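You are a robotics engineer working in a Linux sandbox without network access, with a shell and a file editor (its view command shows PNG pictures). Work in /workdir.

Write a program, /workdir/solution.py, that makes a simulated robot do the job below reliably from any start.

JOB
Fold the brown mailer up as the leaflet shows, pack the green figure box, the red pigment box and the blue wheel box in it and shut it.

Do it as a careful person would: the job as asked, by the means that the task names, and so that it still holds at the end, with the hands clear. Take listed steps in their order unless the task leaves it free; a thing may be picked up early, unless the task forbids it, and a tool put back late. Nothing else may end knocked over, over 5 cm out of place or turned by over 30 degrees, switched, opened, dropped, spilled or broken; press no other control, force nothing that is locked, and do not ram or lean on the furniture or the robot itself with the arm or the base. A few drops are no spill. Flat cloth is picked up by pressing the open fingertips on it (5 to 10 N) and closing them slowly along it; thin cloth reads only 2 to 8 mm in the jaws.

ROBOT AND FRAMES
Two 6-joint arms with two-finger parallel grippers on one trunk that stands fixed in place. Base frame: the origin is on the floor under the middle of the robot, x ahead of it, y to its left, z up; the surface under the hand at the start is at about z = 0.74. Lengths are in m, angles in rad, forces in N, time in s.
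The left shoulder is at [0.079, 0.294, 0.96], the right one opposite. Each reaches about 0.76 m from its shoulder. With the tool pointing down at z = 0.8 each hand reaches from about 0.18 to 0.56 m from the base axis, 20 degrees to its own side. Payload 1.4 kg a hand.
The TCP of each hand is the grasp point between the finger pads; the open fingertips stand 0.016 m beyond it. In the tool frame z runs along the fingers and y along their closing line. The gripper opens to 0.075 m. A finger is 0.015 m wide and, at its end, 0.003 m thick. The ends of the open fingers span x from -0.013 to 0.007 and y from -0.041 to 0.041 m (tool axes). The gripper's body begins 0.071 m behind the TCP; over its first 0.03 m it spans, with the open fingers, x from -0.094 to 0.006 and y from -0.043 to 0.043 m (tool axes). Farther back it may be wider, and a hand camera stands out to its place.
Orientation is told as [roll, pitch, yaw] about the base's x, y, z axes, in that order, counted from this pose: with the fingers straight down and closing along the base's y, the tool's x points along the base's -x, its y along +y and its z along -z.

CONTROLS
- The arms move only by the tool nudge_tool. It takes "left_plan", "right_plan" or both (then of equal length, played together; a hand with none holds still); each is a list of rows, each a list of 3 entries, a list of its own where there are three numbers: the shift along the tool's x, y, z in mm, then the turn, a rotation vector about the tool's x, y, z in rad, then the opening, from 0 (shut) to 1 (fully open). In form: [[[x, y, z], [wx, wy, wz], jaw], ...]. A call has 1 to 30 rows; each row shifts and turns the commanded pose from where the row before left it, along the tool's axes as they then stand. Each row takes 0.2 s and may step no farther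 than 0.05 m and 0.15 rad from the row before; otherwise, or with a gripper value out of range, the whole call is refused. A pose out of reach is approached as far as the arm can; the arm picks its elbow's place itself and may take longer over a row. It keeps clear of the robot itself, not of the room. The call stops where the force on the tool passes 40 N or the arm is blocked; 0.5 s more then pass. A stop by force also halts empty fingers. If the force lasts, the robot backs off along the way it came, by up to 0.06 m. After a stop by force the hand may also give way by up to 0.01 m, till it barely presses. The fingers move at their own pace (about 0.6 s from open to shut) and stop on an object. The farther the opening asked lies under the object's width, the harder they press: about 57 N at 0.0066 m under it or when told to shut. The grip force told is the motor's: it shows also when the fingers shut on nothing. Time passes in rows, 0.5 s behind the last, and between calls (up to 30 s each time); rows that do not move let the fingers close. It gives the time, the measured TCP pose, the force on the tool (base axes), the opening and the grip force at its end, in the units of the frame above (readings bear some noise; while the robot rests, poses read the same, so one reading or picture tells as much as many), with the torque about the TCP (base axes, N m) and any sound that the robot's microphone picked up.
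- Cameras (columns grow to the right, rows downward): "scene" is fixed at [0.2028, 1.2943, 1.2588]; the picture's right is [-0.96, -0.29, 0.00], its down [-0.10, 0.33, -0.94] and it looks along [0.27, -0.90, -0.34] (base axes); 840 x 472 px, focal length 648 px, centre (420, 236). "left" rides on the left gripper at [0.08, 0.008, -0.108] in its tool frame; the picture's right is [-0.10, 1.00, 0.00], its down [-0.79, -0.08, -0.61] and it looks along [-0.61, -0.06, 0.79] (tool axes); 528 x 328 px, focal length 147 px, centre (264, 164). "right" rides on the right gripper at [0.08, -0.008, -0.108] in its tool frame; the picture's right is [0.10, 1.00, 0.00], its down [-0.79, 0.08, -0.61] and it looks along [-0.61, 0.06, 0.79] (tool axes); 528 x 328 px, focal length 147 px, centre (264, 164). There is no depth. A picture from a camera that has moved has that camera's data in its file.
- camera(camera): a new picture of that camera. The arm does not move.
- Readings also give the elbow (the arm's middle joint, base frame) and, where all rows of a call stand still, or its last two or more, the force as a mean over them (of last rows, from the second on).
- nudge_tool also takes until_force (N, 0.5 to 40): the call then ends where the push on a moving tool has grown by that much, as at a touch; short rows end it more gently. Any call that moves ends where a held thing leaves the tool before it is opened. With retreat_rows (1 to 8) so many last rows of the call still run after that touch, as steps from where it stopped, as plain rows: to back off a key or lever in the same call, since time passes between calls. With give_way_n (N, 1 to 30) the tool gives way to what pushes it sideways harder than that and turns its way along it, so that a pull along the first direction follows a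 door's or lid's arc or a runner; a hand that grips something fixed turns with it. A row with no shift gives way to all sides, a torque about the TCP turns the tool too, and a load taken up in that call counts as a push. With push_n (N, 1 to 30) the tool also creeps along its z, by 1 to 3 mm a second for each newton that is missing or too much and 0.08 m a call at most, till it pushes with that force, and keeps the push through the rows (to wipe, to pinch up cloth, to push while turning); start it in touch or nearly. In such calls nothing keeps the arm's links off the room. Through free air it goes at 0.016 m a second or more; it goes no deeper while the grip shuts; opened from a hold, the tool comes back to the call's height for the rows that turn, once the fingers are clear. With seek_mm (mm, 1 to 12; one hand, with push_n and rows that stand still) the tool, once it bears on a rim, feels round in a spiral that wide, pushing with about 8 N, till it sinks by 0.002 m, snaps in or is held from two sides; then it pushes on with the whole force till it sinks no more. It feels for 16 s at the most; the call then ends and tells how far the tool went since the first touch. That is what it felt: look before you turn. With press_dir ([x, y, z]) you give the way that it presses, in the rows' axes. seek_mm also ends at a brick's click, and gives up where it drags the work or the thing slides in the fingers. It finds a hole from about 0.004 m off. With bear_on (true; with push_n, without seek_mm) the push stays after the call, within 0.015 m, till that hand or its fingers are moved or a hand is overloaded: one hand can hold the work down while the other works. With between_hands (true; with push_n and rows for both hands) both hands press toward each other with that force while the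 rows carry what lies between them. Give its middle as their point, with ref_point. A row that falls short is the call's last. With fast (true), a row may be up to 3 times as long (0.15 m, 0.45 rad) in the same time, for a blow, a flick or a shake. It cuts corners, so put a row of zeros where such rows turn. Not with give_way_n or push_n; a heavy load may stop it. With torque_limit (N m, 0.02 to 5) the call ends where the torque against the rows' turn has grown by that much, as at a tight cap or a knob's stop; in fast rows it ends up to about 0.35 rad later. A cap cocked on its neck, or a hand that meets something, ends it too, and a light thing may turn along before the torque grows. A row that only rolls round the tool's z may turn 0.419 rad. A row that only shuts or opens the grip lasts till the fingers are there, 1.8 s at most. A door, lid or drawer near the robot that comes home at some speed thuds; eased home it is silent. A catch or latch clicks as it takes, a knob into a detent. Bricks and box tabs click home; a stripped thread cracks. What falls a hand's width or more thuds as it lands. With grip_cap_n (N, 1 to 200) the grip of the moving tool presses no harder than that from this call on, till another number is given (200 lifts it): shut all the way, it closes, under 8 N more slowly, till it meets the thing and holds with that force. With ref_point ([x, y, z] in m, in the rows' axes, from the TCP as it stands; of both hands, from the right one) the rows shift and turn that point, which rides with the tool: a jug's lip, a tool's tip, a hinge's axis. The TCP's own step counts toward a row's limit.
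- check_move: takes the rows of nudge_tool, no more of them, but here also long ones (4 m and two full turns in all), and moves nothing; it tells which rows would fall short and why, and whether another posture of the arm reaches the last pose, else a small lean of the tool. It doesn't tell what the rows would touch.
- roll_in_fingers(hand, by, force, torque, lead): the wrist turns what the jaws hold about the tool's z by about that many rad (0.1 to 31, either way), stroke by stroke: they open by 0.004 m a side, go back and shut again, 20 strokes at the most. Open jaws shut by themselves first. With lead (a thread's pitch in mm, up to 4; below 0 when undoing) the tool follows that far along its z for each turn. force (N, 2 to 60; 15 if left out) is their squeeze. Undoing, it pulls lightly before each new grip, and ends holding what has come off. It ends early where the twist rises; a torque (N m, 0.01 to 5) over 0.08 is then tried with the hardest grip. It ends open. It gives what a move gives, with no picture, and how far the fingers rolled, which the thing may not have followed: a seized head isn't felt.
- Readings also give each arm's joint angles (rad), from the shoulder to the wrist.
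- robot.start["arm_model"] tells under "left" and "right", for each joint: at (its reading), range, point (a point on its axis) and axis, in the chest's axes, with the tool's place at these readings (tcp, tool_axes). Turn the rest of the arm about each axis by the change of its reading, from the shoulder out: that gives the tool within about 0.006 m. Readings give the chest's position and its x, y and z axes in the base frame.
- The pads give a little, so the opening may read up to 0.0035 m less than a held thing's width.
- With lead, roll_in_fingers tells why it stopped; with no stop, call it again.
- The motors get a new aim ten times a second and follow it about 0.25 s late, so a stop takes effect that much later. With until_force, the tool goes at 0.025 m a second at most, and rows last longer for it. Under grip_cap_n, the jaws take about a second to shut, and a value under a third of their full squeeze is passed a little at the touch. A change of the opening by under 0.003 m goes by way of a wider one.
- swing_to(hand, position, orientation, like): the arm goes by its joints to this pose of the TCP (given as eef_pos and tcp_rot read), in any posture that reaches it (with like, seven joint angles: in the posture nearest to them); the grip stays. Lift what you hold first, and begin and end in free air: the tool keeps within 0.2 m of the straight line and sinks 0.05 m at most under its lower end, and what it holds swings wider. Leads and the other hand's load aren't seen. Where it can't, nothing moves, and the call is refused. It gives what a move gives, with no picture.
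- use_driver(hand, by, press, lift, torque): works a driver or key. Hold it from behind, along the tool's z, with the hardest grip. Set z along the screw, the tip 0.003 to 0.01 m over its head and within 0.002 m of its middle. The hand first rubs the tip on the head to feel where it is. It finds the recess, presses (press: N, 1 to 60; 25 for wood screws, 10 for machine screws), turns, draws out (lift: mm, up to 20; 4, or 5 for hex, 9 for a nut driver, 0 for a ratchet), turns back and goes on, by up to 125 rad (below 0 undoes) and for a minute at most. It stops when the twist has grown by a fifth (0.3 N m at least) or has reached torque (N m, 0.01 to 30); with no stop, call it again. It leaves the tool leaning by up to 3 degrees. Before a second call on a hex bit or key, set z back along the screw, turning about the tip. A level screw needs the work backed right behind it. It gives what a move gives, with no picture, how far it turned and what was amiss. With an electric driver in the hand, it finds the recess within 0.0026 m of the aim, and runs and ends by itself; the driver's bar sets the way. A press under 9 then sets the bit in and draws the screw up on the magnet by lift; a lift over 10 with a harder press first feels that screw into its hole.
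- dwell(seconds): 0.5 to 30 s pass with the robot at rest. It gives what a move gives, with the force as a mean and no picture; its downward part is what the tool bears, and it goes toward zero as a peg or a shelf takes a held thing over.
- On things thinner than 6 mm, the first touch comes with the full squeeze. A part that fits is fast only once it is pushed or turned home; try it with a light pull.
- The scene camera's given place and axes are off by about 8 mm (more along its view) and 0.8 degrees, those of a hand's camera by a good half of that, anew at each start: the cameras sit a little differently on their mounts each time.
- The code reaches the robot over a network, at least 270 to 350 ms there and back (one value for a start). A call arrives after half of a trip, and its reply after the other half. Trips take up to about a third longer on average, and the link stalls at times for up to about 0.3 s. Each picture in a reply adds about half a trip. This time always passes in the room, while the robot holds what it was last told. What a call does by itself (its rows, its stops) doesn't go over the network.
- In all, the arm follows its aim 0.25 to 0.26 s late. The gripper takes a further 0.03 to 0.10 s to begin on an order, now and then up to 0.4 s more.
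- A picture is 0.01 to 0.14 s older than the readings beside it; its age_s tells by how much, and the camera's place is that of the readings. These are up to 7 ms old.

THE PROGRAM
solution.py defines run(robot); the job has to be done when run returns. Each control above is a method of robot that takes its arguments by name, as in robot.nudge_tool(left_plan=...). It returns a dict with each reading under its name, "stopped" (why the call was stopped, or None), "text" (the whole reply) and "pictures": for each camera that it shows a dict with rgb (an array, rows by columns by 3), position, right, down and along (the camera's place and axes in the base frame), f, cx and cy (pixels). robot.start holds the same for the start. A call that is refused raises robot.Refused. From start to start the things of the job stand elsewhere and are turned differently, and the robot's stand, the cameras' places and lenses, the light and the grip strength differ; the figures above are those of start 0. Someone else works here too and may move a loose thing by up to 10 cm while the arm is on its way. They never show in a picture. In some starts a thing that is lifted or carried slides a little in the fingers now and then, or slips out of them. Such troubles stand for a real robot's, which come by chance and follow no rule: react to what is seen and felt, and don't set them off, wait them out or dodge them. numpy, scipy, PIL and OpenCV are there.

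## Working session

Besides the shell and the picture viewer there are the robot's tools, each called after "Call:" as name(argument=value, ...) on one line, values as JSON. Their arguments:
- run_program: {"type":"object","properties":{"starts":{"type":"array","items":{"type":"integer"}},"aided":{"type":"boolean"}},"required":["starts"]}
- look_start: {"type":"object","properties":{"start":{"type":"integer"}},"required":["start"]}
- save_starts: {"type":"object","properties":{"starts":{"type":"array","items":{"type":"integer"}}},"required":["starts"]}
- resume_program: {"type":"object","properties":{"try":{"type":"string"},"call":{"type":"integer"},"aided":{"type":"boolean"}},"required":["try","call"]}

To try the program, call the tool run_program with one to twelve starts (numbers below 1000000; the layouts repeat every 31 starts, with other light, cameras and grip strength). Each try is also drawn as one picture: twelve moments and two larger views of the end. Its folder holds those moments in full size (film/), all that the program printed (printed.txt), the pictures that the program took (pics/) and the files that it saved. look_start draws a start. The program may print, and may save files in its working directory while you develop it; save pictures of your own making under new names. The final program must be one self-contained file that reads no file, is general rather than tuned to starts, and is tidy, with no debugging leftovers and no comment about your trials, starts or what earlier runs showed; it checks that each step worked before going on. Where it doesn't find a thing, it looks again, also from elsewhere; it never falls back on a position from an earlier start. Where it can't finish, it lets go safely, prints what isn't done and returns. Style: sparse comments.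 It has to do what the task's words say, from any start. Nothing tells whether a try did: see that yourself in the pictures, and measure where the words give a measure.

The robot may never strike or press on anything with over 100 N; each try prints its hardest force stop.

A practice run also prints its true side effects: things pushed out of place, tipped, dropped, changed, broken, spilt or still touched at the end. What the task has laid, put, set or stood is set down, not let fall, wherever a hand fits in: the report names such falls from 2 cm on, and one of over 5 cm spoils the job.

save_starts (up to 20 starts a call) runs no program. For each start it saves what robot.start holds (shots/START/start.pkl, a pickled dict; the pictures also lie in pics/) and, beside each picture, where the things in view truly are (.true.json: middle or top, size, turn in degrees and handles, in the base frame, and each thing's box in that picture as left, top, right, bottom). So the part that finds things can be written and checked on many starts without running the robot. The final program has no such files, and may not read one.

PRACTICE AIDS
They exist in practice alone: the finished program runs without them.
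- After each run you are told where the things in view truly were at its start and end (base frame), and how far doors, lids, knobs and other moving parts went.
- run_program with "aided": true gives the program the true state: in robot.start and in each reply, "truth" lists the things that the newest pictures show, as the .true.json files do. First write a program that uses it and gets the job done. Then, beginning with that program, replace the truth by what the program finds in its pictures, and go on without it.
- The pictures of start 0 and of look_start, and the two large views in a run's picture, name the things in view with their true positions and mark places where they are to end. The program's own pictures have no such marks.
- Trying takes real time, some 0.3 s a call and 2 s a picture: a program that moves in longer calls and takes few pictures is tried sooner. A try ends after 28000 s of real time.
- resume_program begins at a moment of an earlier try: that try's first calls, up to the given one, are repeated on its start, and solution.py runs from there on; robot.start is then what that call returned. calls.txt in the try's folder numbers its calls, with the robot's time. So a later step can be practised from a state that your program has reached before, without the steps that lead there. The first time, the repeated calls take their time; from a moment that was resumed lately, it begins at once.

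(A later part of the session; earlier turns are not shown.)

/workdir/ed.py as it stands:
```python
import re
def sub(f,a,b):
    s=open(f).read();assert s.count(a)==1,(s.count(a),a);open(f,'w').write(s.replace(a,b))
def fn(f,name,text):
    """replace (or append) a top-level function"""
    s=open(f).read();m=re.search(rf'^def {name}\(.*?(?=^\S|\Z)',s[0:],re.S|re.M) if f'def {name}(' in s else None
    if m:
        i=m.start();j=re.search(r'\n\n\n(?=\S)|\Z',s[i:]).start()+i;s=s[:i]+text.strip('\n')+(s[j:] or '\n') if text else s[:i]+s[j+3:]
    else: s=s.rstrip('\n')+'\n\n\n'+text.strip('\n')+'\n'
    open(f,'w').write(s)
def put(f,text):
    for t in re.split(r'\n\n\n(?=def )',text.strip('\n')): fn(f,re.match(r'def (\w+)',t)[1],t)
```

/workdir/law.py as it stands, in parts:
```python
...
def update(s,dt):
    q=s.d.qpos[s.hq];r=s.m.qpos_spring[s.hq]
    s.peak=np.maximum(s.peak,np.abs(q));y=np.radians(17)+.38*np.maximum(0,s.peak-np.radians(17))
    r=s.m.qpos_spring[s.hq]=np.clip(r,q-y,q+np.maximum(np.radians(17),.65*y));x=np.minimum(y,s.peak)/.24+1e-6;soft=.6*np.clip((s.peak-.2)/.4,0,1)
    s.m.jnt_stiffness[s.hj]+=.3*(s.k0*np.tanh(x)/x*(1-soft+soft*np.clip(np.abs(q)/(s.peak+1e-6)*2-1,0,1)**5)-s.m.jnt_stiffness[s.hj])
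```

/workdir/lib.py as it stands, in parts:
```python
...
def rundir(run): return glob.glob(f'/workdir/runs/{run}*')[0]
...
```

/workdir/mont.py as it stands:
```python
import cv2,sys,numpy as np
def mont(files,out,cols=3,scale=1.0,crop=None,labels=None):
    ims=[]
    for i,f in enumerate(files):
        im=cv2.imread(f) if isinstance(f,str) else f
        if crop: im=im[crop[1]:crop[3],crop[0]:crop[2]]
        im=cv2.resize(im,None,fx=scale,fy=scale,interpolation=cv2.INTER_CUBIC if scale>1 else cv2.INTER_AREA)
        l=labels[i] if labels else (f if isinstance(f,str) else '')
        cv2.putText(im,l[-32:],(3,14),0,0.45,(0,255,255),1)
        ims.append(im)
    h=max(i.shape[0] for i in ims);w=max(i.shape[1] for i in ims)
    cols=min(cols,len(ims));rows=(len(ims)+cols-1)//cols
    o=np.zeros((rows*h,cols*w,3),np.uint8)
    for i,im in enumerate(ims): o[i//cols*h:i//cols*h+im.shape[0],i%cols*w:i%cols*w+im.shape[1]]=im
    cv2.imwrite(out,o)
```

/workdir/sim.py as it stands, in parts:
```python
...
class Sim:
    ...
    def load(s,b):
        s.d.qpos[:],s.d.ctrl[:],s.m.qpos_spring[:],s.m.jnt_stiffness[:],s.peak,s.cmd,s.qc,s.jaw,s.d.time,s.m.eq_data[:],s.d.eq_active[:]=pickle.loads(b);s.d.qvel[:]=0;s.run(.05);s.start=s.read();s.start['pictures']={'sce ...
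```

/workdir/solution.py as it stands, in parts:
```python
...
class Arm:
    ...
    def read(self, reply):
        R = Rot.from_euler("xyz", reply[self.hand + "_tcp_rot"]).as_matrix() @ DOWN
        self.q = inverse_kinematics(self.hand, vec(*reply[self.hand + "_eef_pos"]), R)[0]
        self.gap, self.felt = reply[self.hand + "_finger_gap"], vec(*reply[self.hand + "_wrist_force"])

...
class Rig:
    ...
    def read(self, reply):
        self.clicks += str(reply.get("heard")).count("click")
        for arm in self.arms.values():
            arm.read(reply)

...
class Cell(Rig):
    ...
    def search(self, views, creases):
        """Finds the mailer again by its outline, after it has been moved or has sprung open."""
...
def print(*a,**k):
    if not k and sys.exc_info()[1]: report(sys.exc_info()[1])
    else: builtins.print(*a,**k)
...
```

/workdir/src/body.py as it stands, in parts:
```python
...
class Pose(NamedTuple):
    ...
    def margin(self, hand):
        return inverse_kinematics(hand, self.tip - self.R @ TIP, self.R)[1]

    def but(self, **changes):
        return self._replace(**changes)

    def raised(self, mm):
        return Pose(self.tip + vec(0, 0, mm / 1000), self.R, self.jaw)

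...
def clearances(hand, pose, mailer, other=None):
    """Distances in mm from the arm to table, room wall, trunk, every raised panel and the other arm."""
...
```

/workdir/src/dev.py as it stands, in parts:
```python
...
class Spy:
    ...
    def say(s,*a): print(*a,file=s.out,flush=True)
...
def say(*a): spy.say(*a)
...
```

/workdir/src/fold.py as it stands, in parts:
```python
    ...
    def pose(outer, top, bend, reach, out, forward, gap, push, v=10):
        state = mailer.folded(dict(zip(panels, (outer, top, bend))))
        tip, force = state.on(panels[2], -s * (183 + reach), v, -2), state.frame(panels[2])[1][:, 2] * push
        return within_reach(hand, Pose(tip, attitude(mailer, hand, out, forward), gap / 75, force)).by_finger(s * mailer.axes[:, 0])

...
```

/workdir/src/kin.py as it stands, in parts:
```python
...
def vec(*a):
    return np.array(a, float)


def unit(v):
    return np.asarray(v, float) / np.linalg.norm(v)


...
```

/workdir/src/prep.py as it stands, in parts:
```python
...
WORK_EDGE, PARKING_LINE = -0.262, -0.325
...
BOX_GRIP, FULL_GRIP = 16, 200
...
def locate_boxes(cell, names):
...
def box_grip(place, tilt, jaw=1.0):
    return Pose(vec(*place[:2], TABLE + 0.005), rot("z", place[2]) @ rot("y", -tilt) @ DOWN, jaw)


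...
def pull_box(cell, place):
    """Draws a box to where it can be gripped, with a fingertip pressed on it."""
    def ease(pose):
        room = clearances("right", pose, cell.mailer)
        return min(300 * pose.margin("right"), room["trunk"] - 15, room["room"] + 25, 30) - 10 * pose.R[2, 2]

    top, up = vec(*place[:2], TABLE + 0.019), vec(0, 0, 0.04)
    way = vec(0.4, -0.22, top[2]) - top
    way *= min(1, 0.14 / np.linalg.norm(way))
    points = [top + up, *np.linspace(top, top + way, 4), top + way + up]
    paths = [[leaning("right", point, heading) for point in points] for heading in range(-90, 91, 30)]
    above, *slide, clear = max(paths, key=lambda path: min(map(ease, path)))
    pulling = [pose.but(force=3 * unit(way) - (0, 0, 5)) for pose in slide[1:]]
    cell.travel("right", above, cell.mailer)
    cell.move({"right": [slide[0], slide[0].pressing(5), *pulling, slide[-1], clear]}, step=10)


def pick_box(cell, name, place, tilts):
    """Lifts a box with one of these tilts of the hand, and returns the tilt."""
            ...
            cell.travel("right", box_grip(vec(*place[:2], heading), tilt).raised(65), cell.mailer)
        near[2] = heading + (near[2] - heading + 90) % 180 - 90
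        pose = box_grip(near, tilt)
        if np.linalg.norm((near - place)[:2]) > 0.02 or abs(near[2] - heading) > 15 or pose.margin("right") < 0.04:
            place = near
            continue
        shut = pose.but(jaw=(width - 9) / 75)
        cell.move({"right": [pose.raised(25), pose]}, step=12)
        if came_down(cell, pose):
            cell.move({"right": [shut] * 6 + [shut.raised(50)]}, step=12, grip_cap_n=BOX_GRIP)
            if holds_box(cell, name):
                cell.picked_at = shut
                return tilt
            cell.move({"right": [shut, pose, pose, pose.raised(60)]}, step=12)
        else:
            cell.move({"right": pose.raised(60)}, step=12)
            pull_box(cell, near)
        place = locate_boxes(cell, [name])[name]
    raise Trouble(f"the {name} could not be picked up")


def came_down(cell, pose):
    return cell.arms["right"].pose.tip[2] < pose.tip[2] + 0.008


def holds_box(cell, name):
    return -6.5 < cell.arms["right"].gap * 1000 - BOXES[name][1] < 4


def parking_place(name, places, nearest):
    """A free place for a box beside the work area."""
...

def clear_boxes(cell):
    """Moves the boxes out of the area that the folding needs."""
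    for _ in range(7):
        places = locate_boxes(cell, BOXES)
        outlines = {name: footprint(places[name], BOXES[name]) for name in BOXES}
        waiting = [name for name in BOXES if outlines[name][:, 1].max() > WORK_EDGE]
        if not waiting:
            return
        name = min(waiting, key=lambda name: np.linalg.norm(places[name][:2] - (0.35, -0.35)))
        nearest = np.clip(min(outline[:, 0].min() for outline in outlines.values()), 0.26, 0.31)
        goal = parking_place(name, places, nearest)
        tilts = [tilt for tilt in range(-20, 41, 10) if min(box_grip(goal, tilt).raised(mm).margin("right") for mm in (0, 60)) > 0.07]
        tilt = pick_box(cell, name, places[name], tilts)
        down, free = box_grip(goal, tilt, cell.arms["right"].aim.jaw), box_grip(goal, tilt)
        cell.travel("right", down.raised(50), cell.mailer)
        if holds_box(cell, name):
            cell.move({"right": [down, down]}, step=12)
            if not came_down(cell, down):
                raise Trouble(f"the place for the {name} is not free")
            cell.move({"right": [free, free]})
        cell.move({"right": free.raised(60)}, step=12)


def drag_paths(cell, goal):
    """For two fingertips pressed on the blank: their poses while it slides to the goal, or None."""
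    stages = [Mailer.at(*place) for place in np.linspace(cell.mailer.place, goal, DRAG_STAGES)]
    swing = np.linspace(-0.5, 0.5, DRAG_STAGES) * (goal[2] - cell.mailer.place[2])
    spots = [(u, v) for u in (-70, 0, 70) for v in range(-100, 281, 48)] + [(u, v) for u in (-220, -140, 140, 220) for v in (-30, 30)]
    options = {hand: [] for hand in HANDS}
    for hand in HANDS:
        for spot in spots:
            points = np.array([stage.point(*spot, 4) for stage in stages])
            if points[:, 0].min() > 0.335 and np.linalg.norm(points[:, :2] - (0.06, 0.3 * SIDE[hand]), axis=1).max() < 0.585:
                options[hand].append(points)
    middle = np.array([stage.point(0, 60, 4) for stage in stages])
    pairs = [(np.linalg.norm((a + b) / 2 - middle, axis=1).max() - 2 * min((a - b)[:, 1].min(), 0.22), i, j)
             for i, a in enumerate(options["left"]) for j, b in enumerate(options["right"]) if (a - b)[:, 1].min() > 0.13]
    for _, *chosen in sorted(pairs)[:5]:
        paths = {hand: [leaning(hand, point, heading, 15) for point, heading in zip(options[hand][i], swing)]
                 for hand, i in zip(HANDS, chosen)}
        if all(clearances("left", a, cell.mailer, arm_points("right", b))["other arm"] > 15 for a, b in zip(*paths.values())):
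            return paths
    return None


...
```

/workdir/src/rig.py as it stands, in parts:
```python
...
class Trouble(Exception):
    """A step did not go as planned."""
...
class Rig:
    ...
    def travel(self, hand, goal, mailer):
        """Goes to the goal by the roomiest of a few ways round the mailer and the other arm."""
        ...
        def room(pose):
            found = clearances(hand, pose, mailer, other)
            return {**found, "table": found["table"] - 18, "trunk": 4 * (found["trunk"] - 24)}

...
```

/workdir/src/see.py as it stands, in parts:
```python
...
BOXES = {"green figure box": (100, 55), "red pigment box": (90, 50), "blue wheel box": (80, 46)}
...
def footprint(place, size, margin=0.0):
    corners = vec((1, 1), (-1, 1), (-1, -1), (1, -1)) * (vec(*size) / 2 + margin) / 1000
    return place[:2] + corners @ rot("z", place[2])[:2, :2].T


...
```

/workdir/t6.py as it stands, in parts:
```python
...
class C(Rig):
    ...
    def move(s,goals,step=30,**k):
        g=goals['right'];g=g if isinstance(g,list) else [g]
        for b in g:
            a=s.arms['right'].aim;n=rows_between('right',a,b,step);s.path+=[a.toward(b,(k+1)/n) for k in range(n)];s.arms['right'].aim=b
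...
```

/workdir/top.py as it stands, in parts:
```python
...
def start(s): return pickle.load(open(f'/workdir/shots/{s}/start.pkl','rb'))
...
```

```bash
cd /workdir && cp bak/solution_146.py solution.py && cat > t9.py <<'E'
import re,glob,numpy as np
rows=[]
for d in sorted(glob.glob('runs/147*')+glob.glob('runs/142*')):
    L=open(d+'/log.txt').read().split('\n')
    for i,l in enumerate(L):
        if l.startswith('drag L') and ' R' in l:
            F=[np.array(eval(x)) for x in re.findall(r' F(-?\d+,-?\d+,-?\d+)',l.replace('-0,','0,'))]
            rows.append((max(map(np.linalg.norm,F)),d,i))
f=np.array([r[0] for r in rows]);print(len(f),np.percentile(f,[50,75,90,95,99]).round(),(f>22).sum(),(f>30).sum())
for m,d,i in sorted(rows)[-4:]:
    print(d,round(m));L=open(d+'/log.txt').read().split('\n');print('\n'.join(l[:110] for l in L[i-3:i+1]))
E
python t9.py; grep -B5 "40 N" runs/142_start176/log.txt | cut -c1-110 | head -6
```

```text
555 [11. 12. 14. 15. 16.] 0 0
runs/147_start213 17
drag L-73,-36,6 e5,-12,2 F0,-5,9 R111,184,2 e1,3,-2 F-4,3,7 
drag L-74,-33,5 e5,-15,1 F2,-7,12 R118,182,2 e0,3,-2 F-5,3,6 M:382,69,-124,0
drag L-75,-32,5 e6,-26,1 F3,-6,11 R118,179,3 e0,3,-1 F-5,3,8 
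drag L-75,-32,4 e9,-38,0 F1,-8,15 R119,179,2 e1,4,-2 F-4,3,7 
runs/147_start196 18
drag L-43,-99,75 e0,-0,1 F-0,0,-1 R147,209,71 e0,-3,-3 F-0,1,-1 
drag L-70,-101,5 e0,-1,1 F-2,-1,14 R71,235,3 e1,-1,-1 F2,-1,9 
drag L-66,-99,6 e1,1,2 F-5,-1,14 R77,237,5 e-2,3,1 F-5,1,8 
drag L-66,-99,6 e-2,1,2 F-5,-2,17 R82,236,5 e-6,5,1 F-5,3,7 
runs/147_start213 18
drag L-74,-33,5 e5,-15,1 F2,-7,12 R118,182,2 e0,3,-2 F-5,3,6 M:382,69,-124,0
drag L-75,-32,5 e6,-26,1 F3,-6,11 R118,179,3 e0,3,-1 F-5,3,8 
drag L-75,-32,4 e9,-38,0 F1,-8,15 R119,179,2 e1,4,-2 F-4,3,7 
drag L-75,-31,4 e11,-49,0 F2,-10,15 R118,179,2 e2,4,-2 F-2,2,7 
runs/142_start172 19
drag L47,115,6 e-21,-10,2 F-5,-4,10 R287,166,3 e8,-0,-1 F-1,0,7 M:380,98,-128,0
drag L43,109,73 e-1,-3,-1 F0,1,-1 R282,164,73 e1,-1,-1 F-1,-1,-1 
drag L-70,-100,5 e0,-0,1 F-1,-1,14 R72,233,0 e2,-3,-4 F2,-0,8 
drag L-68,-99,5 e-3,-0,1 F-5,-2,18 R75,238,1 e1,-0,-3 F-3,-2,7 
drag L-221,30,7 e-1,-0,3 F0,-0,10 R219,28,2 e-1,-2,-2 F1,2,10 
drag L-209,34,6 e-4,-2,2 F-4,-3,8 R234,16,4 e-1,3,-0 F-2,2,6 M:431,248,-87,0
drag L-195,40,6 e-7,-4,2 F-3,-2,7 R248,-1,4 e-1,3,0 F-2,5,6 M:429,241,-89,0
drag L-179,46,6 e-7,-4,2 F-4,-1,6 R261,-18,4 e-1,3,-0 F-3,4,7 M:427,232,-91,0
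drag L-161,52,6 e-7,-4,2 F-3,-1,7 R274,-36,4 e-1,3,-0 F-1,3,6 M:424,223,-93,0
 TXT stopped in row 3 (right hand): the force on the tool passed its limit at 40 N (the readings are from afte
```

```bash
cd /workdir; python - <<'E'
import glob,os,re
for d in sorted(glob.glob('runs/146_*')):
    fs=sorted(glob.glob(d+'/pics/*.png'),key=lambda p:int(os.path.basename(p).split('_')[0]));s=''.join(f.split('_')[-1][0] for f in fs)
    a=s.index('rrrrrr')+6;b=s.index('slr',a);c=re.search('l{8}',s).start()
    k=[m.start() for m in re.finditer('(?=rlsr)',s)]
    print(d[-3:],len(s),'clear',s[a:b],'drags',s[b:c].count('slr')-1,'fold',k[-3]-c,'pack',s[k[-3]-12:k[-1]+4],'shut',len(s)-k[-1])
E
```

```text
191 179 clear rsrrsrrsrrs drags 4 fold 88 pack slslslsrsrrrrlsrrrsrrlsrrrsrrrlsr shut 30
192 176 clear rsrrsrsrrsrrrs drags 2 fold 89 pack lslslsrsrrsrrlsrrrrrlsrrrsrrrlsr shut 30
193 193 clear rsrrrsrrsrrrsr drags 6 fold 95 pack rsrrsrrrrsrrrlsrrrrrlsrrrsrrlsr shut 30
194 179 clear rsrrsrrs drags 5 fold 89 pack lslslsrsrrsrrlsrrrsrrrlsrrrrrlsr shut 30
195 178 clear rsrrsrrsrrs drags 2 fold 90 pack slslsrsrrsrrrlsrrrrrlsrrrsrrrsrrrlsr shut 30
196 184 clear rsrrsrrsrrs drags 4 fold 89 pack lslslsrsrrsrrlsrrrsrrrlsrrrrrrsrrrlsr shut 30
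197 174 clear rsrrsrrs drags 2 fold 95 pack rsrrsrrrsrrrrlsrrrrrlsrrrrrlsr shut 30
198 185 clear rsrrsrrsrrs drags 6 fold 89 pack lslslsrsrrsrrlsrrrrrlsrrrsrrrlsr shut 30
199 166 clear rsrrs drags 2 fold 88 pack slslslsrsrrrrlsrrrsrrrlsrrrrrlsr shut 30
200 182 clear rsrrsrrrsrrrrsr drags 2 fold 94 pack srsrrsrrrsrrrlsrrrsrrrlsrrrrrlsr shut 30
202 181 clear rsrsrrrsrsrrrsrrrrs drags 2 fold 90 pack slslsrsrrsrrrlsrrrsrrlsrrrrrlsr shut 30
213 204 clear rsrrsrrsrrsrrsrrs drags 10 fold 88 pack slslslsrsrrrrlsrrrsrrrrlsrrrsrrlsr shut 30
```

```bash
cd /workdir && python - <<'E'
import glob,os,re,cv2
from mont import mont
ims=[];L=[]
for st,which in (('193',0),('195',2),('196',2),('197',0),('200',0),('213',-1)):
    d='runs/146_start'+st
    fs=sorted(glob.glob(d+'/pics/*.png'),key=lambda p:int(os.path.basename(p).split('_')[0]));s=''.join(f.split('_')[-1][0] for f in fs)
    k=[m.start() for m in re.finditer('(?=rlsr)',s)][-3:]
    e=k[which] if which>=0 else s.index('slr',s.index('rrrrrr')+6)
    for f in [f for f in fs[:e] if f.endswith('right.png')][-8:]:
        ims.append(cv2.imread(f)[0:250,110:420]);L.append(st+' '+os.path.basename(f)[:3])
mont(ims,'v/a.png',8,0.52,labels=L)
E
```

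```text
(no output)
```

View /workdir/v/a.png

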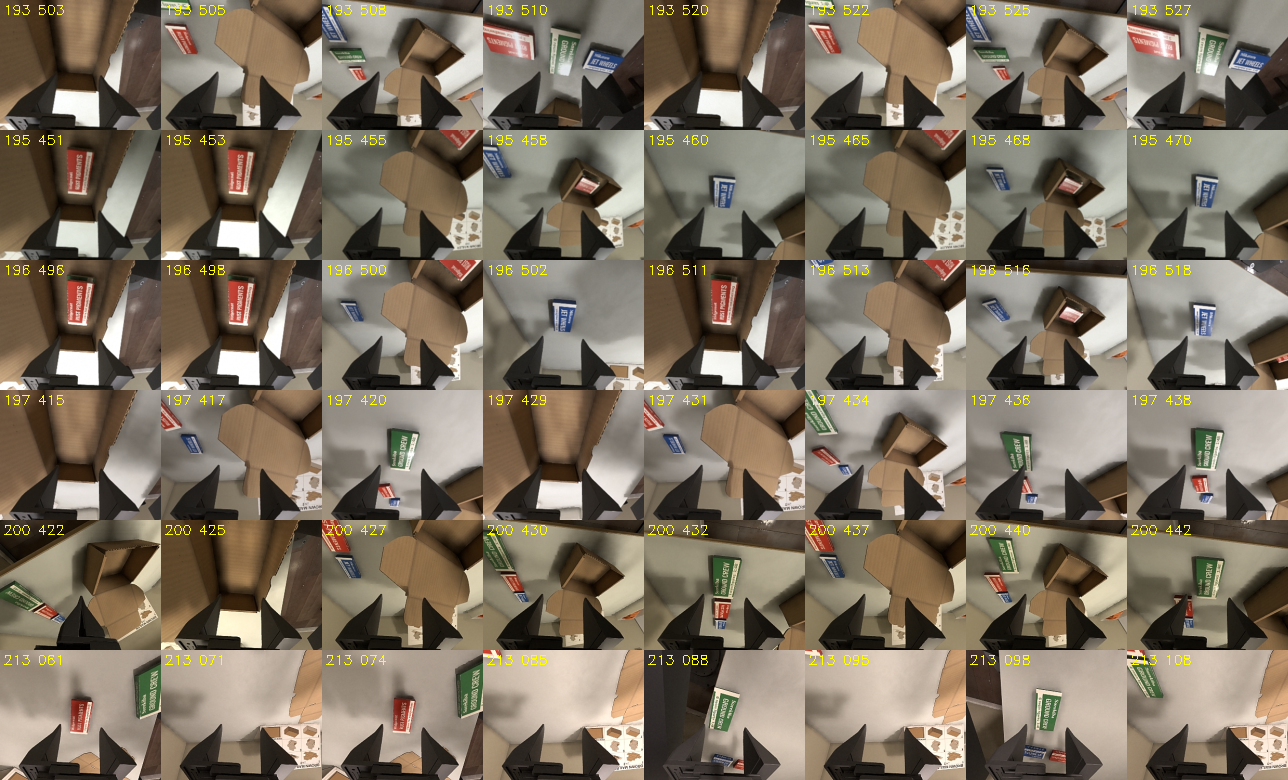

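```bash
cd /workdir; cat > picks.py <<'E'
import glob,os,re,json,sys,numpy as np
for run in sys.argv[1:]:
    o=[]
    for d in sorted(glob.glob(f'runs/{run}_*')):
        fs=sorted(glob.glob(d+'/pics/*.png'),key=lambda p:int(os.path.basename(p).split('_')[0]));s=''.join(f.split('_')[-1][0] for f in fs)
        n=[int(os.path.basename(f).split('_')[0]) for f in fs]
        k=[m.start() for m in re.finditer('(?=rlsr)',s)][-3:]
        if 'folded, packed' not in open(d+'/printed.txt').read(): continue
        j=s.rfind('l',0,k[0])
        o.append(f'{d[-3:]}:{n[k[0]]-n[j]},{n[k[1]]-n[k[0]]},{n[k[2]]-n[k[1]]}')
    print(run,*o)
E
python picks.py 133 143 146; for s in 195 200 193; do python - $s <<'E'
import sys
L=[l.split() for l in open(f'runs/146_start{sys.argv[1]}/calls.txt') if l[0].isdigit()]
t=[float(l[1]) for l in L];print(sys.argv[1],' '.join(f'{l[3][0]}{b-a:.1f}' for l,a,b in list(zip(L[1:],t,t[1:]))[{'195':-112,'200':-153,'193':-158}[sys.argv[1]]:][:34]))
E
done; grep -c thud runs/142*/log.txt runs/137*/log.txt runs/138*/log.txt | tr '\n' ' ' | sed 's/runs\/...._*start//g; s/\/log.txt//g'; for s in 213 193 196; do grep -E "^(pick_box|clear_boxes| TXT)" runs/147_start$s/log.txt | grep -v "out of reach" | awk '{print substr($1,1,1) $5}' | tr '\n' ' '; echo; done
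```

```text
133 142:33,15,15 143:22,16,15 144:31,15,16 145:22,15,20 146:74,15,16 147:20,18,15 148:22,18,15 149:20,18,15 150:19,16,16 151:19,16,16
143 180:24,17,16 181:21,19,17 183:27,19,16 184:22,16,19 185:22,17,16 186:22,16,17 187:22,19,16 188:21,26,19 189:22,17,16 190:35,26,16 203:22,17,19
146 191:22,18,20 192:23,17,20 193:43,17,18 194:23,20,17 195:25,20,30 196:23,20,33 197:41,17,17 198:23,17,20 199:23,20,18 200:35,20,18 202:25,18,17 213:22,22,18
195 c0.4 n1.4 c0.3 n5.0 c0.3 c0.6 n4.0 c0.4 n3.1 c0.3 n2.6 n5.7 n3.9 n5.4 c0.3 c0.7 n4.2 c0.4 n4.1 c0.3 n2.4 n5.1 n2.5 n2.4 n4.5 c0.4 c0.5 c0.5 n5.3 n2.1 c0.3 n7.0 c0.4 c0.5
200 s1.1 n5.1 c0.4 c0.5 n7.5 c0.4 n5.2 c0.4 c0.7 n4.2 c0.3 n3.2 c0.4 n2.5 n5.5 n3.5 n5.2 c0.4 c0.8 n4.1 c0.4 n2.8 c0.4 n2.4 n4.6 n2.1 n2.6 n4.6 c0.4 c0.6 c0.5 n6.5 n2.2 c0.4
193 c0.3 c0.5 n7.0 c0.5 n5.0 c0.3 c0.6 n4.2 c0.4 n6.0 c0.3 n2.5 n4.4 n1.6 n6.9 n2.4 s1.1 n2.5 n7.0 n1.2 c0.4 n4.9 c0.3 c0.7 n4.0 c0.4 n5.9 c0.4 n2.4 n4.6 n7.3 n2.9 n2.4 n4.6
167:0 170:0 172:0 173:0 174:1 175:0 176:1 177:0 178:0 179:0 152:0 153:0 154:0 155:0 156:0 157:0 158:0 159:0 160:1 161:0 162:0 163:0 157:0 159:0 164:0 165:0 166:0 167:0 168:0 169:0 170:0 171:0 pg75 pg45 cg45 cg45 cg75 cg75 pg75 pg42 pg75 pg75 pg50 cg50 cg50 cg74 cg74 pg75 pg54 cg54 cg54 cg75 cg75 
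pg75 pg50 cg50 cg50 cg74 cg74 pg74 pg45 cg45 cg45 cg75 cg75 
pg75 pg54 cg54 cg54 cg75 cg75 pg75 pg50 cg50 cg50 cg75 cg75 pg75 pg45 cg45 cg45 cg75 cg75 
```

```bash
cd /workdir && grep -B2 -A5 " g42" runs/147_start213/log.txt | cut -c1-130; python - <<'E'
from lib import *
C=pickle.load(open(rundir('147_start213')+'/calls.pkl','rb'))
for i,(n,r,a) in enumerate(C):
    if 40<n<75 and abs(r['right_finger_gap']-.042)<.0012:
        for n,r,a in C[i-1:i+2]:
            T=[t for t in r.get('truth') or [] if t['name'].startswith('red')]
            print(n,r['t'],r['right_eef_pos'],r['right_finger_gap'],r['right_finger_force'],r.get('heard'),r['stopped'],T and (T[0]['centre'],T[0]['yaw']))
E
for s in 174 176; do grep -B2 -A3 thud runs/142_start$s/log.txt | cut -c1-140; done
```

```text
clear_boxes R-406,-379,65 e-1,-1,0 F1,-1,-1 g75 
pick_box R-235,-244,4 e-1,1,-1 F0,0,-0 g75 RED:341,-51,748,-105,0
pick_box R-235,-245,54 e-1,-0,-1 F1,-1,-1 g42 
pick_box R-235,-245,63 e-1,-0,-2 F0,-0,-1 g75 
pick_box R-250,-152,5 e-1,1,-0 F0,-0,1 g75 
pick_box R-251,-153,53 e-1,-1,-2 F-0,-0,-1 g50 RED:338,-50,796,-104,0
clear_boxes R-313,-428,52 e-1,-2,-3 F2,-0,-1 g50 RED:418,-324,799,-180,1
clear_boxes R-313,-427,3 e-2,-1,-2 F1,-0,-0 g50 RED:418,-323,750,-180,1
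51 100.1 [0.3937, -0.1208, 0.7633] 0.0749 0.0 None None ([0.341, -0.051, 0.748], -105.0)
52 105.1 [0.3937, -0.1219, 0.8136] 0.0418 0.1 None None ([0.341, -0.051, 0.748], -105.0)
53 108.5 [0.3937, -0.1219, 0.8229] 0.0749 0.0 None None ([0.341, -0.051, 0.748], -105.0)
pack_box R17,-4,103 e2,-2,-2 F0,-0,-0 g62 GRE:406,-39,751,67,0
pick_box R315,47,56 e2,-2,1 F-1,0,-2 g50 RED:347,-332,802,-2,0
 TXT heard: thud
 TXT stopped in row 13 (right hand): the held thing left the tool; the commanded pose is now the measured one
pack_box L-272,-162,237 e0,-1,-3 F1,-1,0 R227,40,69 e2,-0,-1 F1,-0,0 g41 RED:345,-310,748,20,0
pick_box R293,41,55 e1,-0,0 F-1,-1,-2 g50 RED:347,-308,801,20,0
pack_box R17,-3,103 e2,-1,-2 F0,-1,-1 g57 RED:405,-29,767,69,0
pick_box R277,146,53 e3,-2,-2 F0,-1,-2 g45 BLU:456,-329,800,-180,0
 TXT heard: thud
 TXT stopped in row 15 (right hand): the held thing left the tool; the commanded pose is now the measured one
pack_box L-275,-163,239 e-0,0,-1 F0,0,1 R225,41,69 e0,1,-1 F-0,1,0 g37 BLU:412,-289,748,-150,0
pick_box R256,93,54 e1,-2,-1 F1,-0,-0 g45 rlw:6 BLU:413,-288,800,-150,0
```

```bash
cd /workdir && python - <<'E'
from ed import *
sub('src/prep.py','''        return min(300 * pose.margin("right"), room["trunk"] - 15, room["room"] + 25, 30) - 10 * pose.R[2, 2]
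''','''        room.update(table=30, trunk=room["trunk"] - 15, room=room["room"] + 25)
        return min(300 * pose.margin("right"), *room.values()) - 10 * pose.R[2, 2]
''')
sub('src/prep.py','    way *= min(1, 0.14 / np.linalg.norm(way))\n','    way = unit(way) * np.clip(np.linalg.norm(way), 0.09, 0.14)\n')
sub('src/prep.py','''        if came_down(cell, pose):
            cell.move({"right": [shut] * 6 + [shut.raised(50)]}, step=12, grip_cap_n=BOX_GRIP)
            if holds_box(cell, name):
                cell.picked_at = shut
                return tilt
            cell.move({"right": [shut, pose, pose, pose.raised(60)]}, step=12)
        else:
            cell.move({"right": pose.raised(60)}, step=12)
            pull_box(cell, near)
''','''        hemmed_in = not came_down(cell, pose)
        if not hemmed_in:
            cell.move({"right": [shut] * 6 + [shut.raised(50)]}, step=12, grip_cap_n=BOX_GRIP)
            if holds_box(cell, name):
                cell.picked_at = shut
                return tilt
            hemmed_in = cell.arms["right"].gap * 1000 > width
            cell.move({"right": [shut, pose, pose]}, step=12)
        cell.move({"right": pose.raised(60)}, step=12)
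        if hemmed_in:
            pull_box(cell, near)
''')
sub('src/prep.py','BOXES[name][1] < 4\n','BOXES[name][1] < 2.5\n')
s=open('src/prep.py').read()
i=s.index('def clear_boxes');j=s.index('def drag_paths')
s=s[:i]+'''def park_box(cell, name, place, goal):
    """Carries a box to the goal, and fetches it again if it slips out on the way."""
    tilts = [tilt for tilt in range(-20, 41, 10) if min(box_grip(goal, tilt).raised(mm).margin("right") for mm in (0, 60)) > 0.07]
    for _ in range(4):
        tilt = pick_box(cell, name, place, tilts)
        down, free = box_grip(goal, tilt, cell.arms["right"].aim.jaw), box_grip(goal, tilt)
        cell.travel("right", down.raised(50), cell.mailer)
        if holds_box(cell, name):
            cell.move({"right": [down, down]}, step=12)
            if not came_down(cell, down):
                raise Trouble(f"the place for the {name} is not free")
            return cell.move({"right": [free, free, free.raised(60)]}, step=12)
        place = locate_boxes(cell, [name])[name]
    raise Trouble(f"the {name} keeps slipping out")


def clear_boxes(cell):
    """Moves the boxes out of the area that the folding needs."""
    for _ in range(7):
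        places = locate_boxes(cell, BOXES)
        outlines = {name: footprint(places[name], BOXES[name]) for name in BOXES}
        waiting = [name for name in BOXES if outlines[name][:, 1].max() > WORK_EDGE]
        if not waiting:
            return
        name = min(waiting, key=lambda name: np.linalg.norm(places[name][:2] - (0.35, -0.35)))
        nearest = np.clip(min(outline[:, 0].min() for outline in outlines.values()), 0.26, 0.31)
        park_box(cell, name, places[name], parking_place(name, places, nearest))
    raise Trouble("a box is still in the way")


'''+s[j:]
open('src/prep.py','w').write(s)
E
cat > pile.txt <<'E'
G=globals();_pick=G['pick_box'];rng=np.random.default_rng();left=[NDROP];done=set()
def pick(c,name,place,tilts):
    t=_pick(c,name,place,tilts);others=[n for n in BOXES if n!=name and n not in c.packed]
    if left[0] and others and name not in done:
        o=spy.T[others[rng.integers(len(others))]];j=c.arms['right'].aim.jaw;k=rng.choice([.15,1,1])
        goal=box_grip(vec(*o['centre'][:2],(o['yaw']+90)%180-90)+k*rng.uniform(-1,1,3)*(.04,.03,35),t,j).raised(50)
        if goal.margin('right')>.06 and clearances('right',goal,None)['room']>10:
            left[0]-=1;done.add(name);c.travel('right',goal,c.mailer);say('DROP',name,o['name']);c.move({'right':[goal.but(jaw=1.0)]*3});c.move({'right':[goal.raised(10)]*2})
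    return t
G['pick_box']=pick
E
./x "$(sed s/NDROP/3/ pile.txt)
chain(c,0,2)"
```

```text
(no output)
```

Call:
run_program(starts=[196,195,187,185], aided=true)

```text
start 196: the program ran to its end; ended at 567 s after 261 calls; force stops 1, the hardest at 40 N; side effects: none; picture: runs/148_start196/film.png
truly, at the start (base frame, m): brown mailer middle [0.473, 0.234, 0.741], turned -80.0 degrees; green figure box middle [0.379, -0.176, 0.748], turned -177.0 degrees; brown mailer inside top [0.477, 0.235, 0.743], turned -80.0 degrees; red pigment box middle [0.505, -0.17, 0.748], turned -105.0 degrees; blue wheel box middle [0.611, -0.107, 0.748], turned 31.0 degrees; brown mailer front wall middle [0.377, 0.217, 0.741], turned to 0.0 degrees (shut 90.0, open 0.0); brown mailer right front ear middle [0.4, 0.092, 0.741], turned to -0.0 degrees (shut 90.0, open 0.0); brown mailer left front ear middle [0.356, 0.343, 0.741], turned to -0.0 degrees (shut 90.0, open 0.0); brown mailer right outer wall middle [0.497, 0.096, 0.741], turned to 0.0 degrees (shut 90.0, open 0.0); brown mailer right wall top middle [0.504, 0.057, 0.741], turned to 0.0 degrees (shut 90.0, open 0.0); brown mailer left outer wall middle [0.449, 0.372, 0.741], turned to 0.0 degrees (shut 90.0, open 0.0); brown mailer right inner wall middle [0.511, 0.018, 0.741], turned to 0.0 degrees (shut 90.0, open 0.0); brown mailer back wall middle [0.57, 0.251, 0.741], turned to -0.0 degrees (shut 90.0, open 0.0); brown mailer left wall top middle [0.442, 0.411, 0.741], turned to 0.0 degrees (shut 90.0, open 0.0); brown mailer right back ear middle [0.59, 0.125, 0.741], turned to 0.0 degrees (shut 90.0, open 0.0); brown mailer left back ear middle [0.546, 0.377, 0.741], turned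 to 0.0 degrees (shut 90.0, open 0.0)
truly, at the end (base frame, m): brown mailer middle [0.473, 0.234, 0.741], turned -80.0 degrees; green figure box middle [0.462, -0.333, 0.748], turned 177.0 degrees; brown mailer inside top [0.477, 0.235, 0.743], turned -80.0 degrees; red pigment box middle [0.356, -0.327, 0.748], turned 180.0 degrees; blue wheel box middle [0.572, -0.334, 0.748], turned -1.0 degrees; brown mailer left front ear middle [0.356, 0.343, 0.741], turned to -0.0 degrees (shut 90.0, open 0.0); brown mailer front wall middle [0.377, 0.217, 0.741], turned to 0.0 degrees (shut 90.0, open 0.0); brown mailer left outer wall middle [0.449, 0.372, 0.741], turned to 0.0 degrees (shut 90.0, open 0.0); brown mailer right inner wall middle [0.511, 0.018, 0.741], turned to 0.0 degrees (shut 90.0, open 0.0); brown mailer left wall top middle [0.442, 0.411, 0.741], turned to 0.0 degrees (shut 90.0, open 0.0); brown mailer left inner wall middle [0.435, 0.45, 0.741], turned to 0.0 degrees (shut 90.0, open 0.0); brown mailer right wall top middle [0.504, 0.057, 0.741], turned to 0.0 degrees (shut 90.0, open 0.0); brown mailer left back ear middle [0.546, 0.377, 0.741], turned to 0.0 degrees (shut 90.0, open 0.0); brown mailer right front ear middle [0.4, 0.092, 0.741], turned to -0.0 degrees (shut 90.0, open 0.0); brown mailer back wall middle [0.57, 0.251, 0.741], turned to -0.0 degrees (shut 90.0, open 0.0); brown mailer right outer wall middle [0.497, 0.096, 0.741], turned to 0.0 degrees (shut 90.0, open 0.0)
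truly, parts that move: brown mailer front wall turns from 90 (shut) to 0 (open) degrees: 0 at the start, 0 to 0 on the way, 0 at the end; brown mailer right front ear turns from 90 (shut) to 0 (open) degrees: -0 at the start, -0 to -0 on the way, -0 at the end; brown mailer left front ear turns from 90 (shut) to 0 (open) degrees: -0 at the start, -0 to -0 on the way, -0 at the end; brown mailer right outer wall turns from 90 (shut) to 0 (open) degrees: 0 at the start, 0 to 0 on the way, 0 at the end; brown mailer right wall top turns from 90 (shut) to 0 (open) degrees: 0 at the start, 0 to 0 on the way, 0 at the end; brown mailer left outer wall turns from 90 (shut) to 0 (open) degrees: 0 at the start, 0 to 0 on the way, 0 at the end; brown mailer right inner wall turns from 90 (shut) to 0 (open) degrees: 0 at the start, 0 to 0 on the way, 0 at the end; brown mailer back wall turns from 90 (shut) to 0 (open) degrees: -0 at the start, -0 to -0 on the way, -0 at the end

start 195: the program ran to its end; ended at 208 s after 93 calls; force stops 0; side effects: none; picture: runs/148_start195/film.png
truly, at the start (base frame, m): brown mailer middle [0.398, 0.217, 0.741], turned -99.0 degrees; green figure box middle [0.381, -0.13, 0.748], turned 137.0 degrees; brown mailer inside top [0.402, 0.216, 0.743], turned -99.0 degrees; red pigment box middle [0.581, -0.095, 0.748], turned 164.0 degrees; blue wheel box middle [0.513, -0.239, 0.748], turned 57.0 degrees; brown mailer right front ear middle [0.282, 0.106, 0.741], turned to -0.0 degrees (shut 90.0, open 0.0); brown mailer right outer wall middle [0.376, 0.079, 0.741], turned to 0.0 degrees (shut 90.0, open 0.0); brown mailer front wall middle [0.301, 0.232, 0.741], turned to 0.0 degrees (shut 90.0, open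 0.0); brown mailer right inner wall middle [0.363, 0.0, 0.741], turned to 0.0 degrees (shut 90.0, open 0.0); brown mailer right wall top middle [0.369, 0.039, 0.741], turned to 0.0 degrees (shut 90.0, open 0.0); brown mailer right back ear middle [0.473, 0.076, 0.741], turned to 0.0 degrees (shut 90.0, open 0.0); brown mailer back wall middle [0.495, 0.201, 0.741], turned to -0.0 degrees (shut 90.0, open 0.0); brown mailer left front ear middle [0.322, 0.358, 0.741], turned to -0.0 degrees (shut 90.0, open 0.0); brown mailer left outer wall middle [0.42, 0.355, 0.741], turned to 0.0 degrees (shut 90.0, open 0.0); brown mailer right lid wing middle [0.571, 0.068, 0.741], turned to 0.0 degrees (shut 90.0, open 0.0); brown mailer left back ear middle [0.513, 0.328, 0.741], turned to 0.0 degrees (shut 90.0, open 0.0)
truly, at the end (base frame, m): brown mailer middle [0.398, 0.217, 0.741], turned -99.0 degrees; green figure box middle [0.468, -0.319, 0.748], turned 180.0 degrees; brown mailer inside top [0.402, 0.216, 0.743], turned -99.0 degrees; red pigment box middle [0.566, -0.317, 0.748], turned -179.0 degrees; blue wheel box middle [0.356, -0.304, 0.748], turned 6.0 degrees; brown mailer left front ear middle [0.322, 0.358, 0.741], turned to -0.0 degrees (shut 90.0, open 0.0); brown mailer left outer wall middle [0.42, 0.355, 0.741], turned to 0.0 degrees (shut 90.0, open 0.0); brown mailer front wall middle [0.301, 0.232, 0.741], turned to 0.0 degrees (shut 90.0, open 0.0); brown mailer left wall top middle [0.426, 0.394, 0.741], turned to 0.0 degrees (shut 90.0, open 0.0); brown mailer right inner wall middle [0.363, 0.0, 0.741], turned to 0.0 degrees (shut 90.0, open 0.0); brown mailer left inner wall middle [0.432, 0.433, 0.741], turned to 0.0 degrees (shut 90.0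, open 0.0); brown mailer left back ear middle [0.513, 0.328, 0.741], turned to 0.0 degrees (shut 90.0, open 0.0); brown mailer back wall middle [0.495, 0.201, 0.741], turned to -0.0 degrees (shut 90.0, open 0.0); brown mailer right back ear middle [0.473, 0.076, 0.741], turned to 0.0 degrees (shut 90.0, open 0.0); brown mailer right wall top middle [0.369, 0.039, 0.741], turned to 0.0 degrees (shut 90.0, open 0.0); brown mailer right lid wing middle [0.571, 0.068, 0.741], turned to 0.0 degrees (shut 90.0, open 0.0)
truly, parts that move: brown mailer right front ear turns from 90 (shut) to 0 (open) degrees: -0 at the start, -0 to -0 on the way, -0 at the end; brown mailer right outer wall turns from 90 (shut) to 0 (open) degrees: 0 at the start, 0 to 0 on the way, 0 at the end; brown mailer front wall turns from 90 (shut) to 0 (open) degrees: 0 at the start, 0 to 0 on the way, 0 at the end; brown mailer right inner wall turns from 90 (shut) to 0 (open) degrees: 0 at the start, 0 to 0 on the way, 0 at the end; brown mailer right wall top turns from 90 (shut) to 0 (open) degrees: 0 at the start, 0 to 0 on the way, 0 at the end; brown mailer right back ear turns from 90 (shut) to 0 (open) degrees: 0 at the start, 0 to 0 on the way, 0 at the end; brown mailer back wall turns from 90 (shut) to 0 (open) degrees: -0 at the start, -0 to -0 on the way, -0 at the end; brown mailer left front ear turns from 90 (shut) to 0 (open) degrees: -0 at the start, -0 to -0 on the way, -0 at the end

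start 187: the program ran to its end; ended at 242 s after 104 calls; force stops 0; side effects: none; picture: runs/148_start187/film.png
truly, at the start (base frame, m): brown mailer middle [0.431, 0.276, 0.741], turned -57.0 degrees; green figure box middle [0.294, -0.232, 0.748], turned 125.0 degrees; brown mailer inside top [0.434, 0.278, 0.743], turned -57.0 degrees; red pigment box middle [0.395, -0.161, 0.748], turned 93.0 degrees; blue wheel box middle [0.492, -0.067, 0.748], turned -57.0 degrees; brown mailer front wall middle [0.348, 0.223, 0.741], turned to 0.0 degrees (shut 90.0, open 0.0); brown mailer left front ear middle [0.281, 0.331, 0.741], turned to -0.0 degrees (shut 90.0, open 0.0); brown mailer left outer wall middle [0.355, 0.394, 0.741], turned to 0.0 degrees (shut 90.0, open 0.0); brown mailer right front ear middle [0.418, 0.116, 0.741], turned to -0.0 degrees (shut 90.0, open 0.0); brown mailer left wall top middle [0.334, 0.427, 0.741], turned to 0.0 degrees (shut 90.0, open 0.0); brown mailer right outer wall middle [0.506, 0.158, 0.741], turned to 0.0 degrees (shut 90.0, open 0.0); brown mailer back wall middle [0.513, 0.329, 0.741], turned to -0.0 degrees (shut 90.0, open 0.0); brown mailer left inner wall middle [0.313, 0.46, 0.741], turned to 0.0 degrees (shut 90.0, open 0.0); brown mailer left back ear middle [0.444, 0.435, 0.741], turned to 0.0 degrees (shut 90.0, open 0.0); brown mailer right wall top middle [0.527, 0.124, 0.741], turned to 0.0 degrees (shut 90.0, open 0.0); brown mailer right back ear middle [0.581, 0.22, 0.741], turned to 0.0 degrees (shut 90.0, open 0.0)
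truly, at the end (base frame, m): brown mailer middle [0.431, 0.276, 0.741], turned -57.0 degrees; green figure box middle [0.307, -0.321, 0.748], turned 177.0 degrees; brown mailer inside top [0.434, 0.278, 0.743], turned -57.0 degrees; red pigment box middle [0.415, -0.329, 0.748], turned 178.0 degrees; blue wheel box middle [0.504, -0.331, 0.748], turned -1.0 degrees; brown mailer front wall middle [0.348, 0.223, 0.741], turned to 0.0 degrees (shut 90.0, open 0.0); brown mailer left outer wall middle [0.355, 0.394, 0.741], turned to 0.0 degrees (shut 90.0, open 0.0); brown mailer left front ear middle [0.281, 0.331, 0.741], turned to -0.0 degrees (shut 90.0, open 0.0); brown mailer left wall top middle [0.334, 0.427, 0.741], turned to 0.0 degrees (shut 90.0, open 0.0); brown mailer back wall middle [0.513, 0.329, 0.741], turned to -0.0 degrees (shut 90.0, open 0.0); brown mailer left back ear middle [0.444, 0.435, 0.741], turned to 0.0 degrees (shut 90.0, open 0.0); brown mailer left inner wall middle [0.313, 0.46, 0.741], turned to 0.0 degrees (shut 90.0, open 0.0); brown mailer right front ear middle [0.418, 0.116, 0.741], turned to -0.0 degrees (shut 90.0, open 0.0); brown mailer right outer wall middle [0.506, 0.158, 0.741], turned to 0.0 degrees (shut 90.0, open 0.0); brown mailer right inner wall middle [0.549, 0.091, 0.741], turned to 0.0 degrees (shut 90.0, open 0.0); brown mailer right back ear middle [0.581, 0.22, 0.741], turned to 0.0 degrees (shut 90.0, open 0.0)
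truly, parts that move: brown mailer front wall turns from 90 (shut) to 0 (open) degrees: 0 at the start, 0 to 0 on the way, 0 at the end; brown mailer left front ear turns from 90 (shut) to 0 (open) degrees: -0 at the start, -0 to -0 on the way, -0 at the end; brown mailer left outer wall turns from 90 (shut) to 0 (open) degrees: 0 at the start, 0 to 0 on the way, 0 at the end; brown mailer right front ear turns from 90 (shut) to 0 (open) degrees: -0 at the start, -0 to -0 on the way, -0 at the end; brown mailer left wall top turns from 90 (shut) to 0 (open) degrees: 0 at the start, 0 to 0 on the way, 0 at the end; brown mailer right outer wall turns from 90 (shut) to 0 (open) degrees: 0 at the start, 0 to 0 on the way, 0 at the end; brown mailer back wall turns from 90 (shut) to 0 (open) degrees: -0 at the start, -0 to -0 on the way, -0 at the end; brown mailer left inner wall turns from 90 (shut) to 0 (open) degrees: 0 at the start, 0 to 0 on the way, 0 at the end

start 185: the program ran to its end; ended at 491 s after 206 calls; force stops 0; side effects: none; picture: runs/148_start185/film.png
truly, at the start (base frame, m): brown mailer middle [0.393, 0.214, 0.741], turned -72.0 degrees; green figure box middle [0.341, -0.248, 0.748], turned -20.0 degrees; brown mailer inside top [0.397, 0.215, 0.743], turned -72.0 degrees; red pigment box middle [0.307, -0.045, 0.748], turned 180.0 degrees; blue wheel box middle [0.535, -0.087, 0.748], turned -172.0 degrees; brown mailer front wall middle [0.3, 0.185, 0.741], turned to 0.0 degrees (shut 90.0, open 0.0); brown mailer right front ear middle [0.34, 0.063, 0.741], turned to -0.0 degrees (shut 90.0, open 0.0); brown mailer left front ear middle [0.262, 0.306, 0.741], turned to -0.0 degrees (shut 90.0, open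 0.0); brown mailer right outer wall middle [0.435, 0.081, 0.741], turned to 0.0 degrees (shut 90.0, open 0.0); brown mailer left outer wall middle [0.35, 0.348, 0.741], turned to 0.0 degrees (shut 90.0, open 0.0); brown mailer back wall middle [0.487, 0.244, 0.741], turned to -0.0 degrees (shut 90.0, open 0.0); brown mailer right wall top middle [0.448, 0.043, 0.741], turned to 0.0 degrees (shut 90.0, open 0.0); brown mailer left wall top middle [0.338, 0.386, 0.741], turned to 0.0 degrees (shut 90.0, open 0.0); brown mailer right back ear middle [0.524, 0.122, 0.741], turned to 0.0 degrees (shut 90.0, open 0.0); brown mailer left back ear middle [0.446, 0.365, 0.741], turned to 0.0 degrees (shut 90.0, open 0.0); brown mailer right inner wall middle [0.46, 0.005, 0.741], turned to 0.0 degrees (shut 90.0, open 0.0)
truly, at the end (base frame, m): brown mailer middle [0.393, 0.214, 0.741], turned -72.0 degrees; green figure box middle [0.339, -0.324, 0.748], turned 0.0 degrees; brown mailer inside top [0.397, 0.215, 0.743], turned -72.0 degrees; red pigment box middle [0.441, -0.344, 0.748], turned 176.0 degrees; blue wheel box middle [0.577, -0.318, 0.748], turned -180.0 degrees; brown mailer left outer wall middle [0.35, 0.348, 0.741], turned to 0.0 degrees (shut 90.0, open 0.0); brown mailer right inner wall middle [0.46, 0.005, 0.741], turned to 0.0 degrees (shut 90.0, open 0.0); brown mailer left front ear middle [0.262, 0.306, 0.741], turned to -0.0 degrees (shut 90.0, open 0.0); brown mailer left wall top middle [0.338, 0.386, 0.741], turned to 0.0 degrees (shut 90.0, open 0.0); brown mailer left inner wall middle [0.326, 0.423, 0.741], turned to 0.0 degrees (shut 90.0, open 0.0); brown mailer left back ear middle [0.446, 0.365, 0.741], turned to 0.0 degrees (shut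 90.0, open 0.0); brown mailer front wall middle [0.3, 0.185, 0.741], turned to 0.0 degrees (shut 90.0, open 0.0); brown mailer right wall top middle [0.448, 0.043, 0.741], turned to 0.0 degrees (shut 90.0, open 0.0); brown mailer back wall middle [0.487, 0.244, 0.741], turned to -0.0 degrees (shut 90.0, open 0.0); brown mailer right outer wall middle [0.435, 0.081, 0.741], turned to 0.0 degrees (shut 90.0, open 0.0); brown mailer right front ear middle [0.34, 0.063, 0.741], turned to -0.0 degrees (shut 90.0, open 0.0)
truly, parts that move: brown mailer front wall turns from 90 (shut) to 0 (open) degrees: 0 at the start, 0 to 0 on the way, 0 at the end; brown mailer right front ear turns from 90 (shut) to 0 (open) degrees: -0 at the start, -0 to -0 on the way, -0 at the end; brown mailer left front ear turns from 90 (shut) to 0 (open) degrees: -0 at the start, -0 to -0 on the way, -0 at the end; brown mailer right outer wall turns from 90 (shut) to 0 (open) degrees: 0 at the start, 0 to 0 on the way, 0 at the end; brown mailer left outer wall turns from 90 (shut) to 0 (open) degrees: 0 at the start, 0 to 0 on the way, 0 at the end; brown mailer back wall turns from 90 (shut) to 0 (open) degrees: -0 at the start, -0 to -0 on the way, -0 at the end; brown mailer right wall top turns from 90 (shut) to 0 (open) degrees: 0 at the start, 0 to 0 on the way, 0 at the end; brown mailer left wall top turns from 90 (shut) to 0 (open) degrees: 0 at the start, 0 to 0 on the way, 0 at the end
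```

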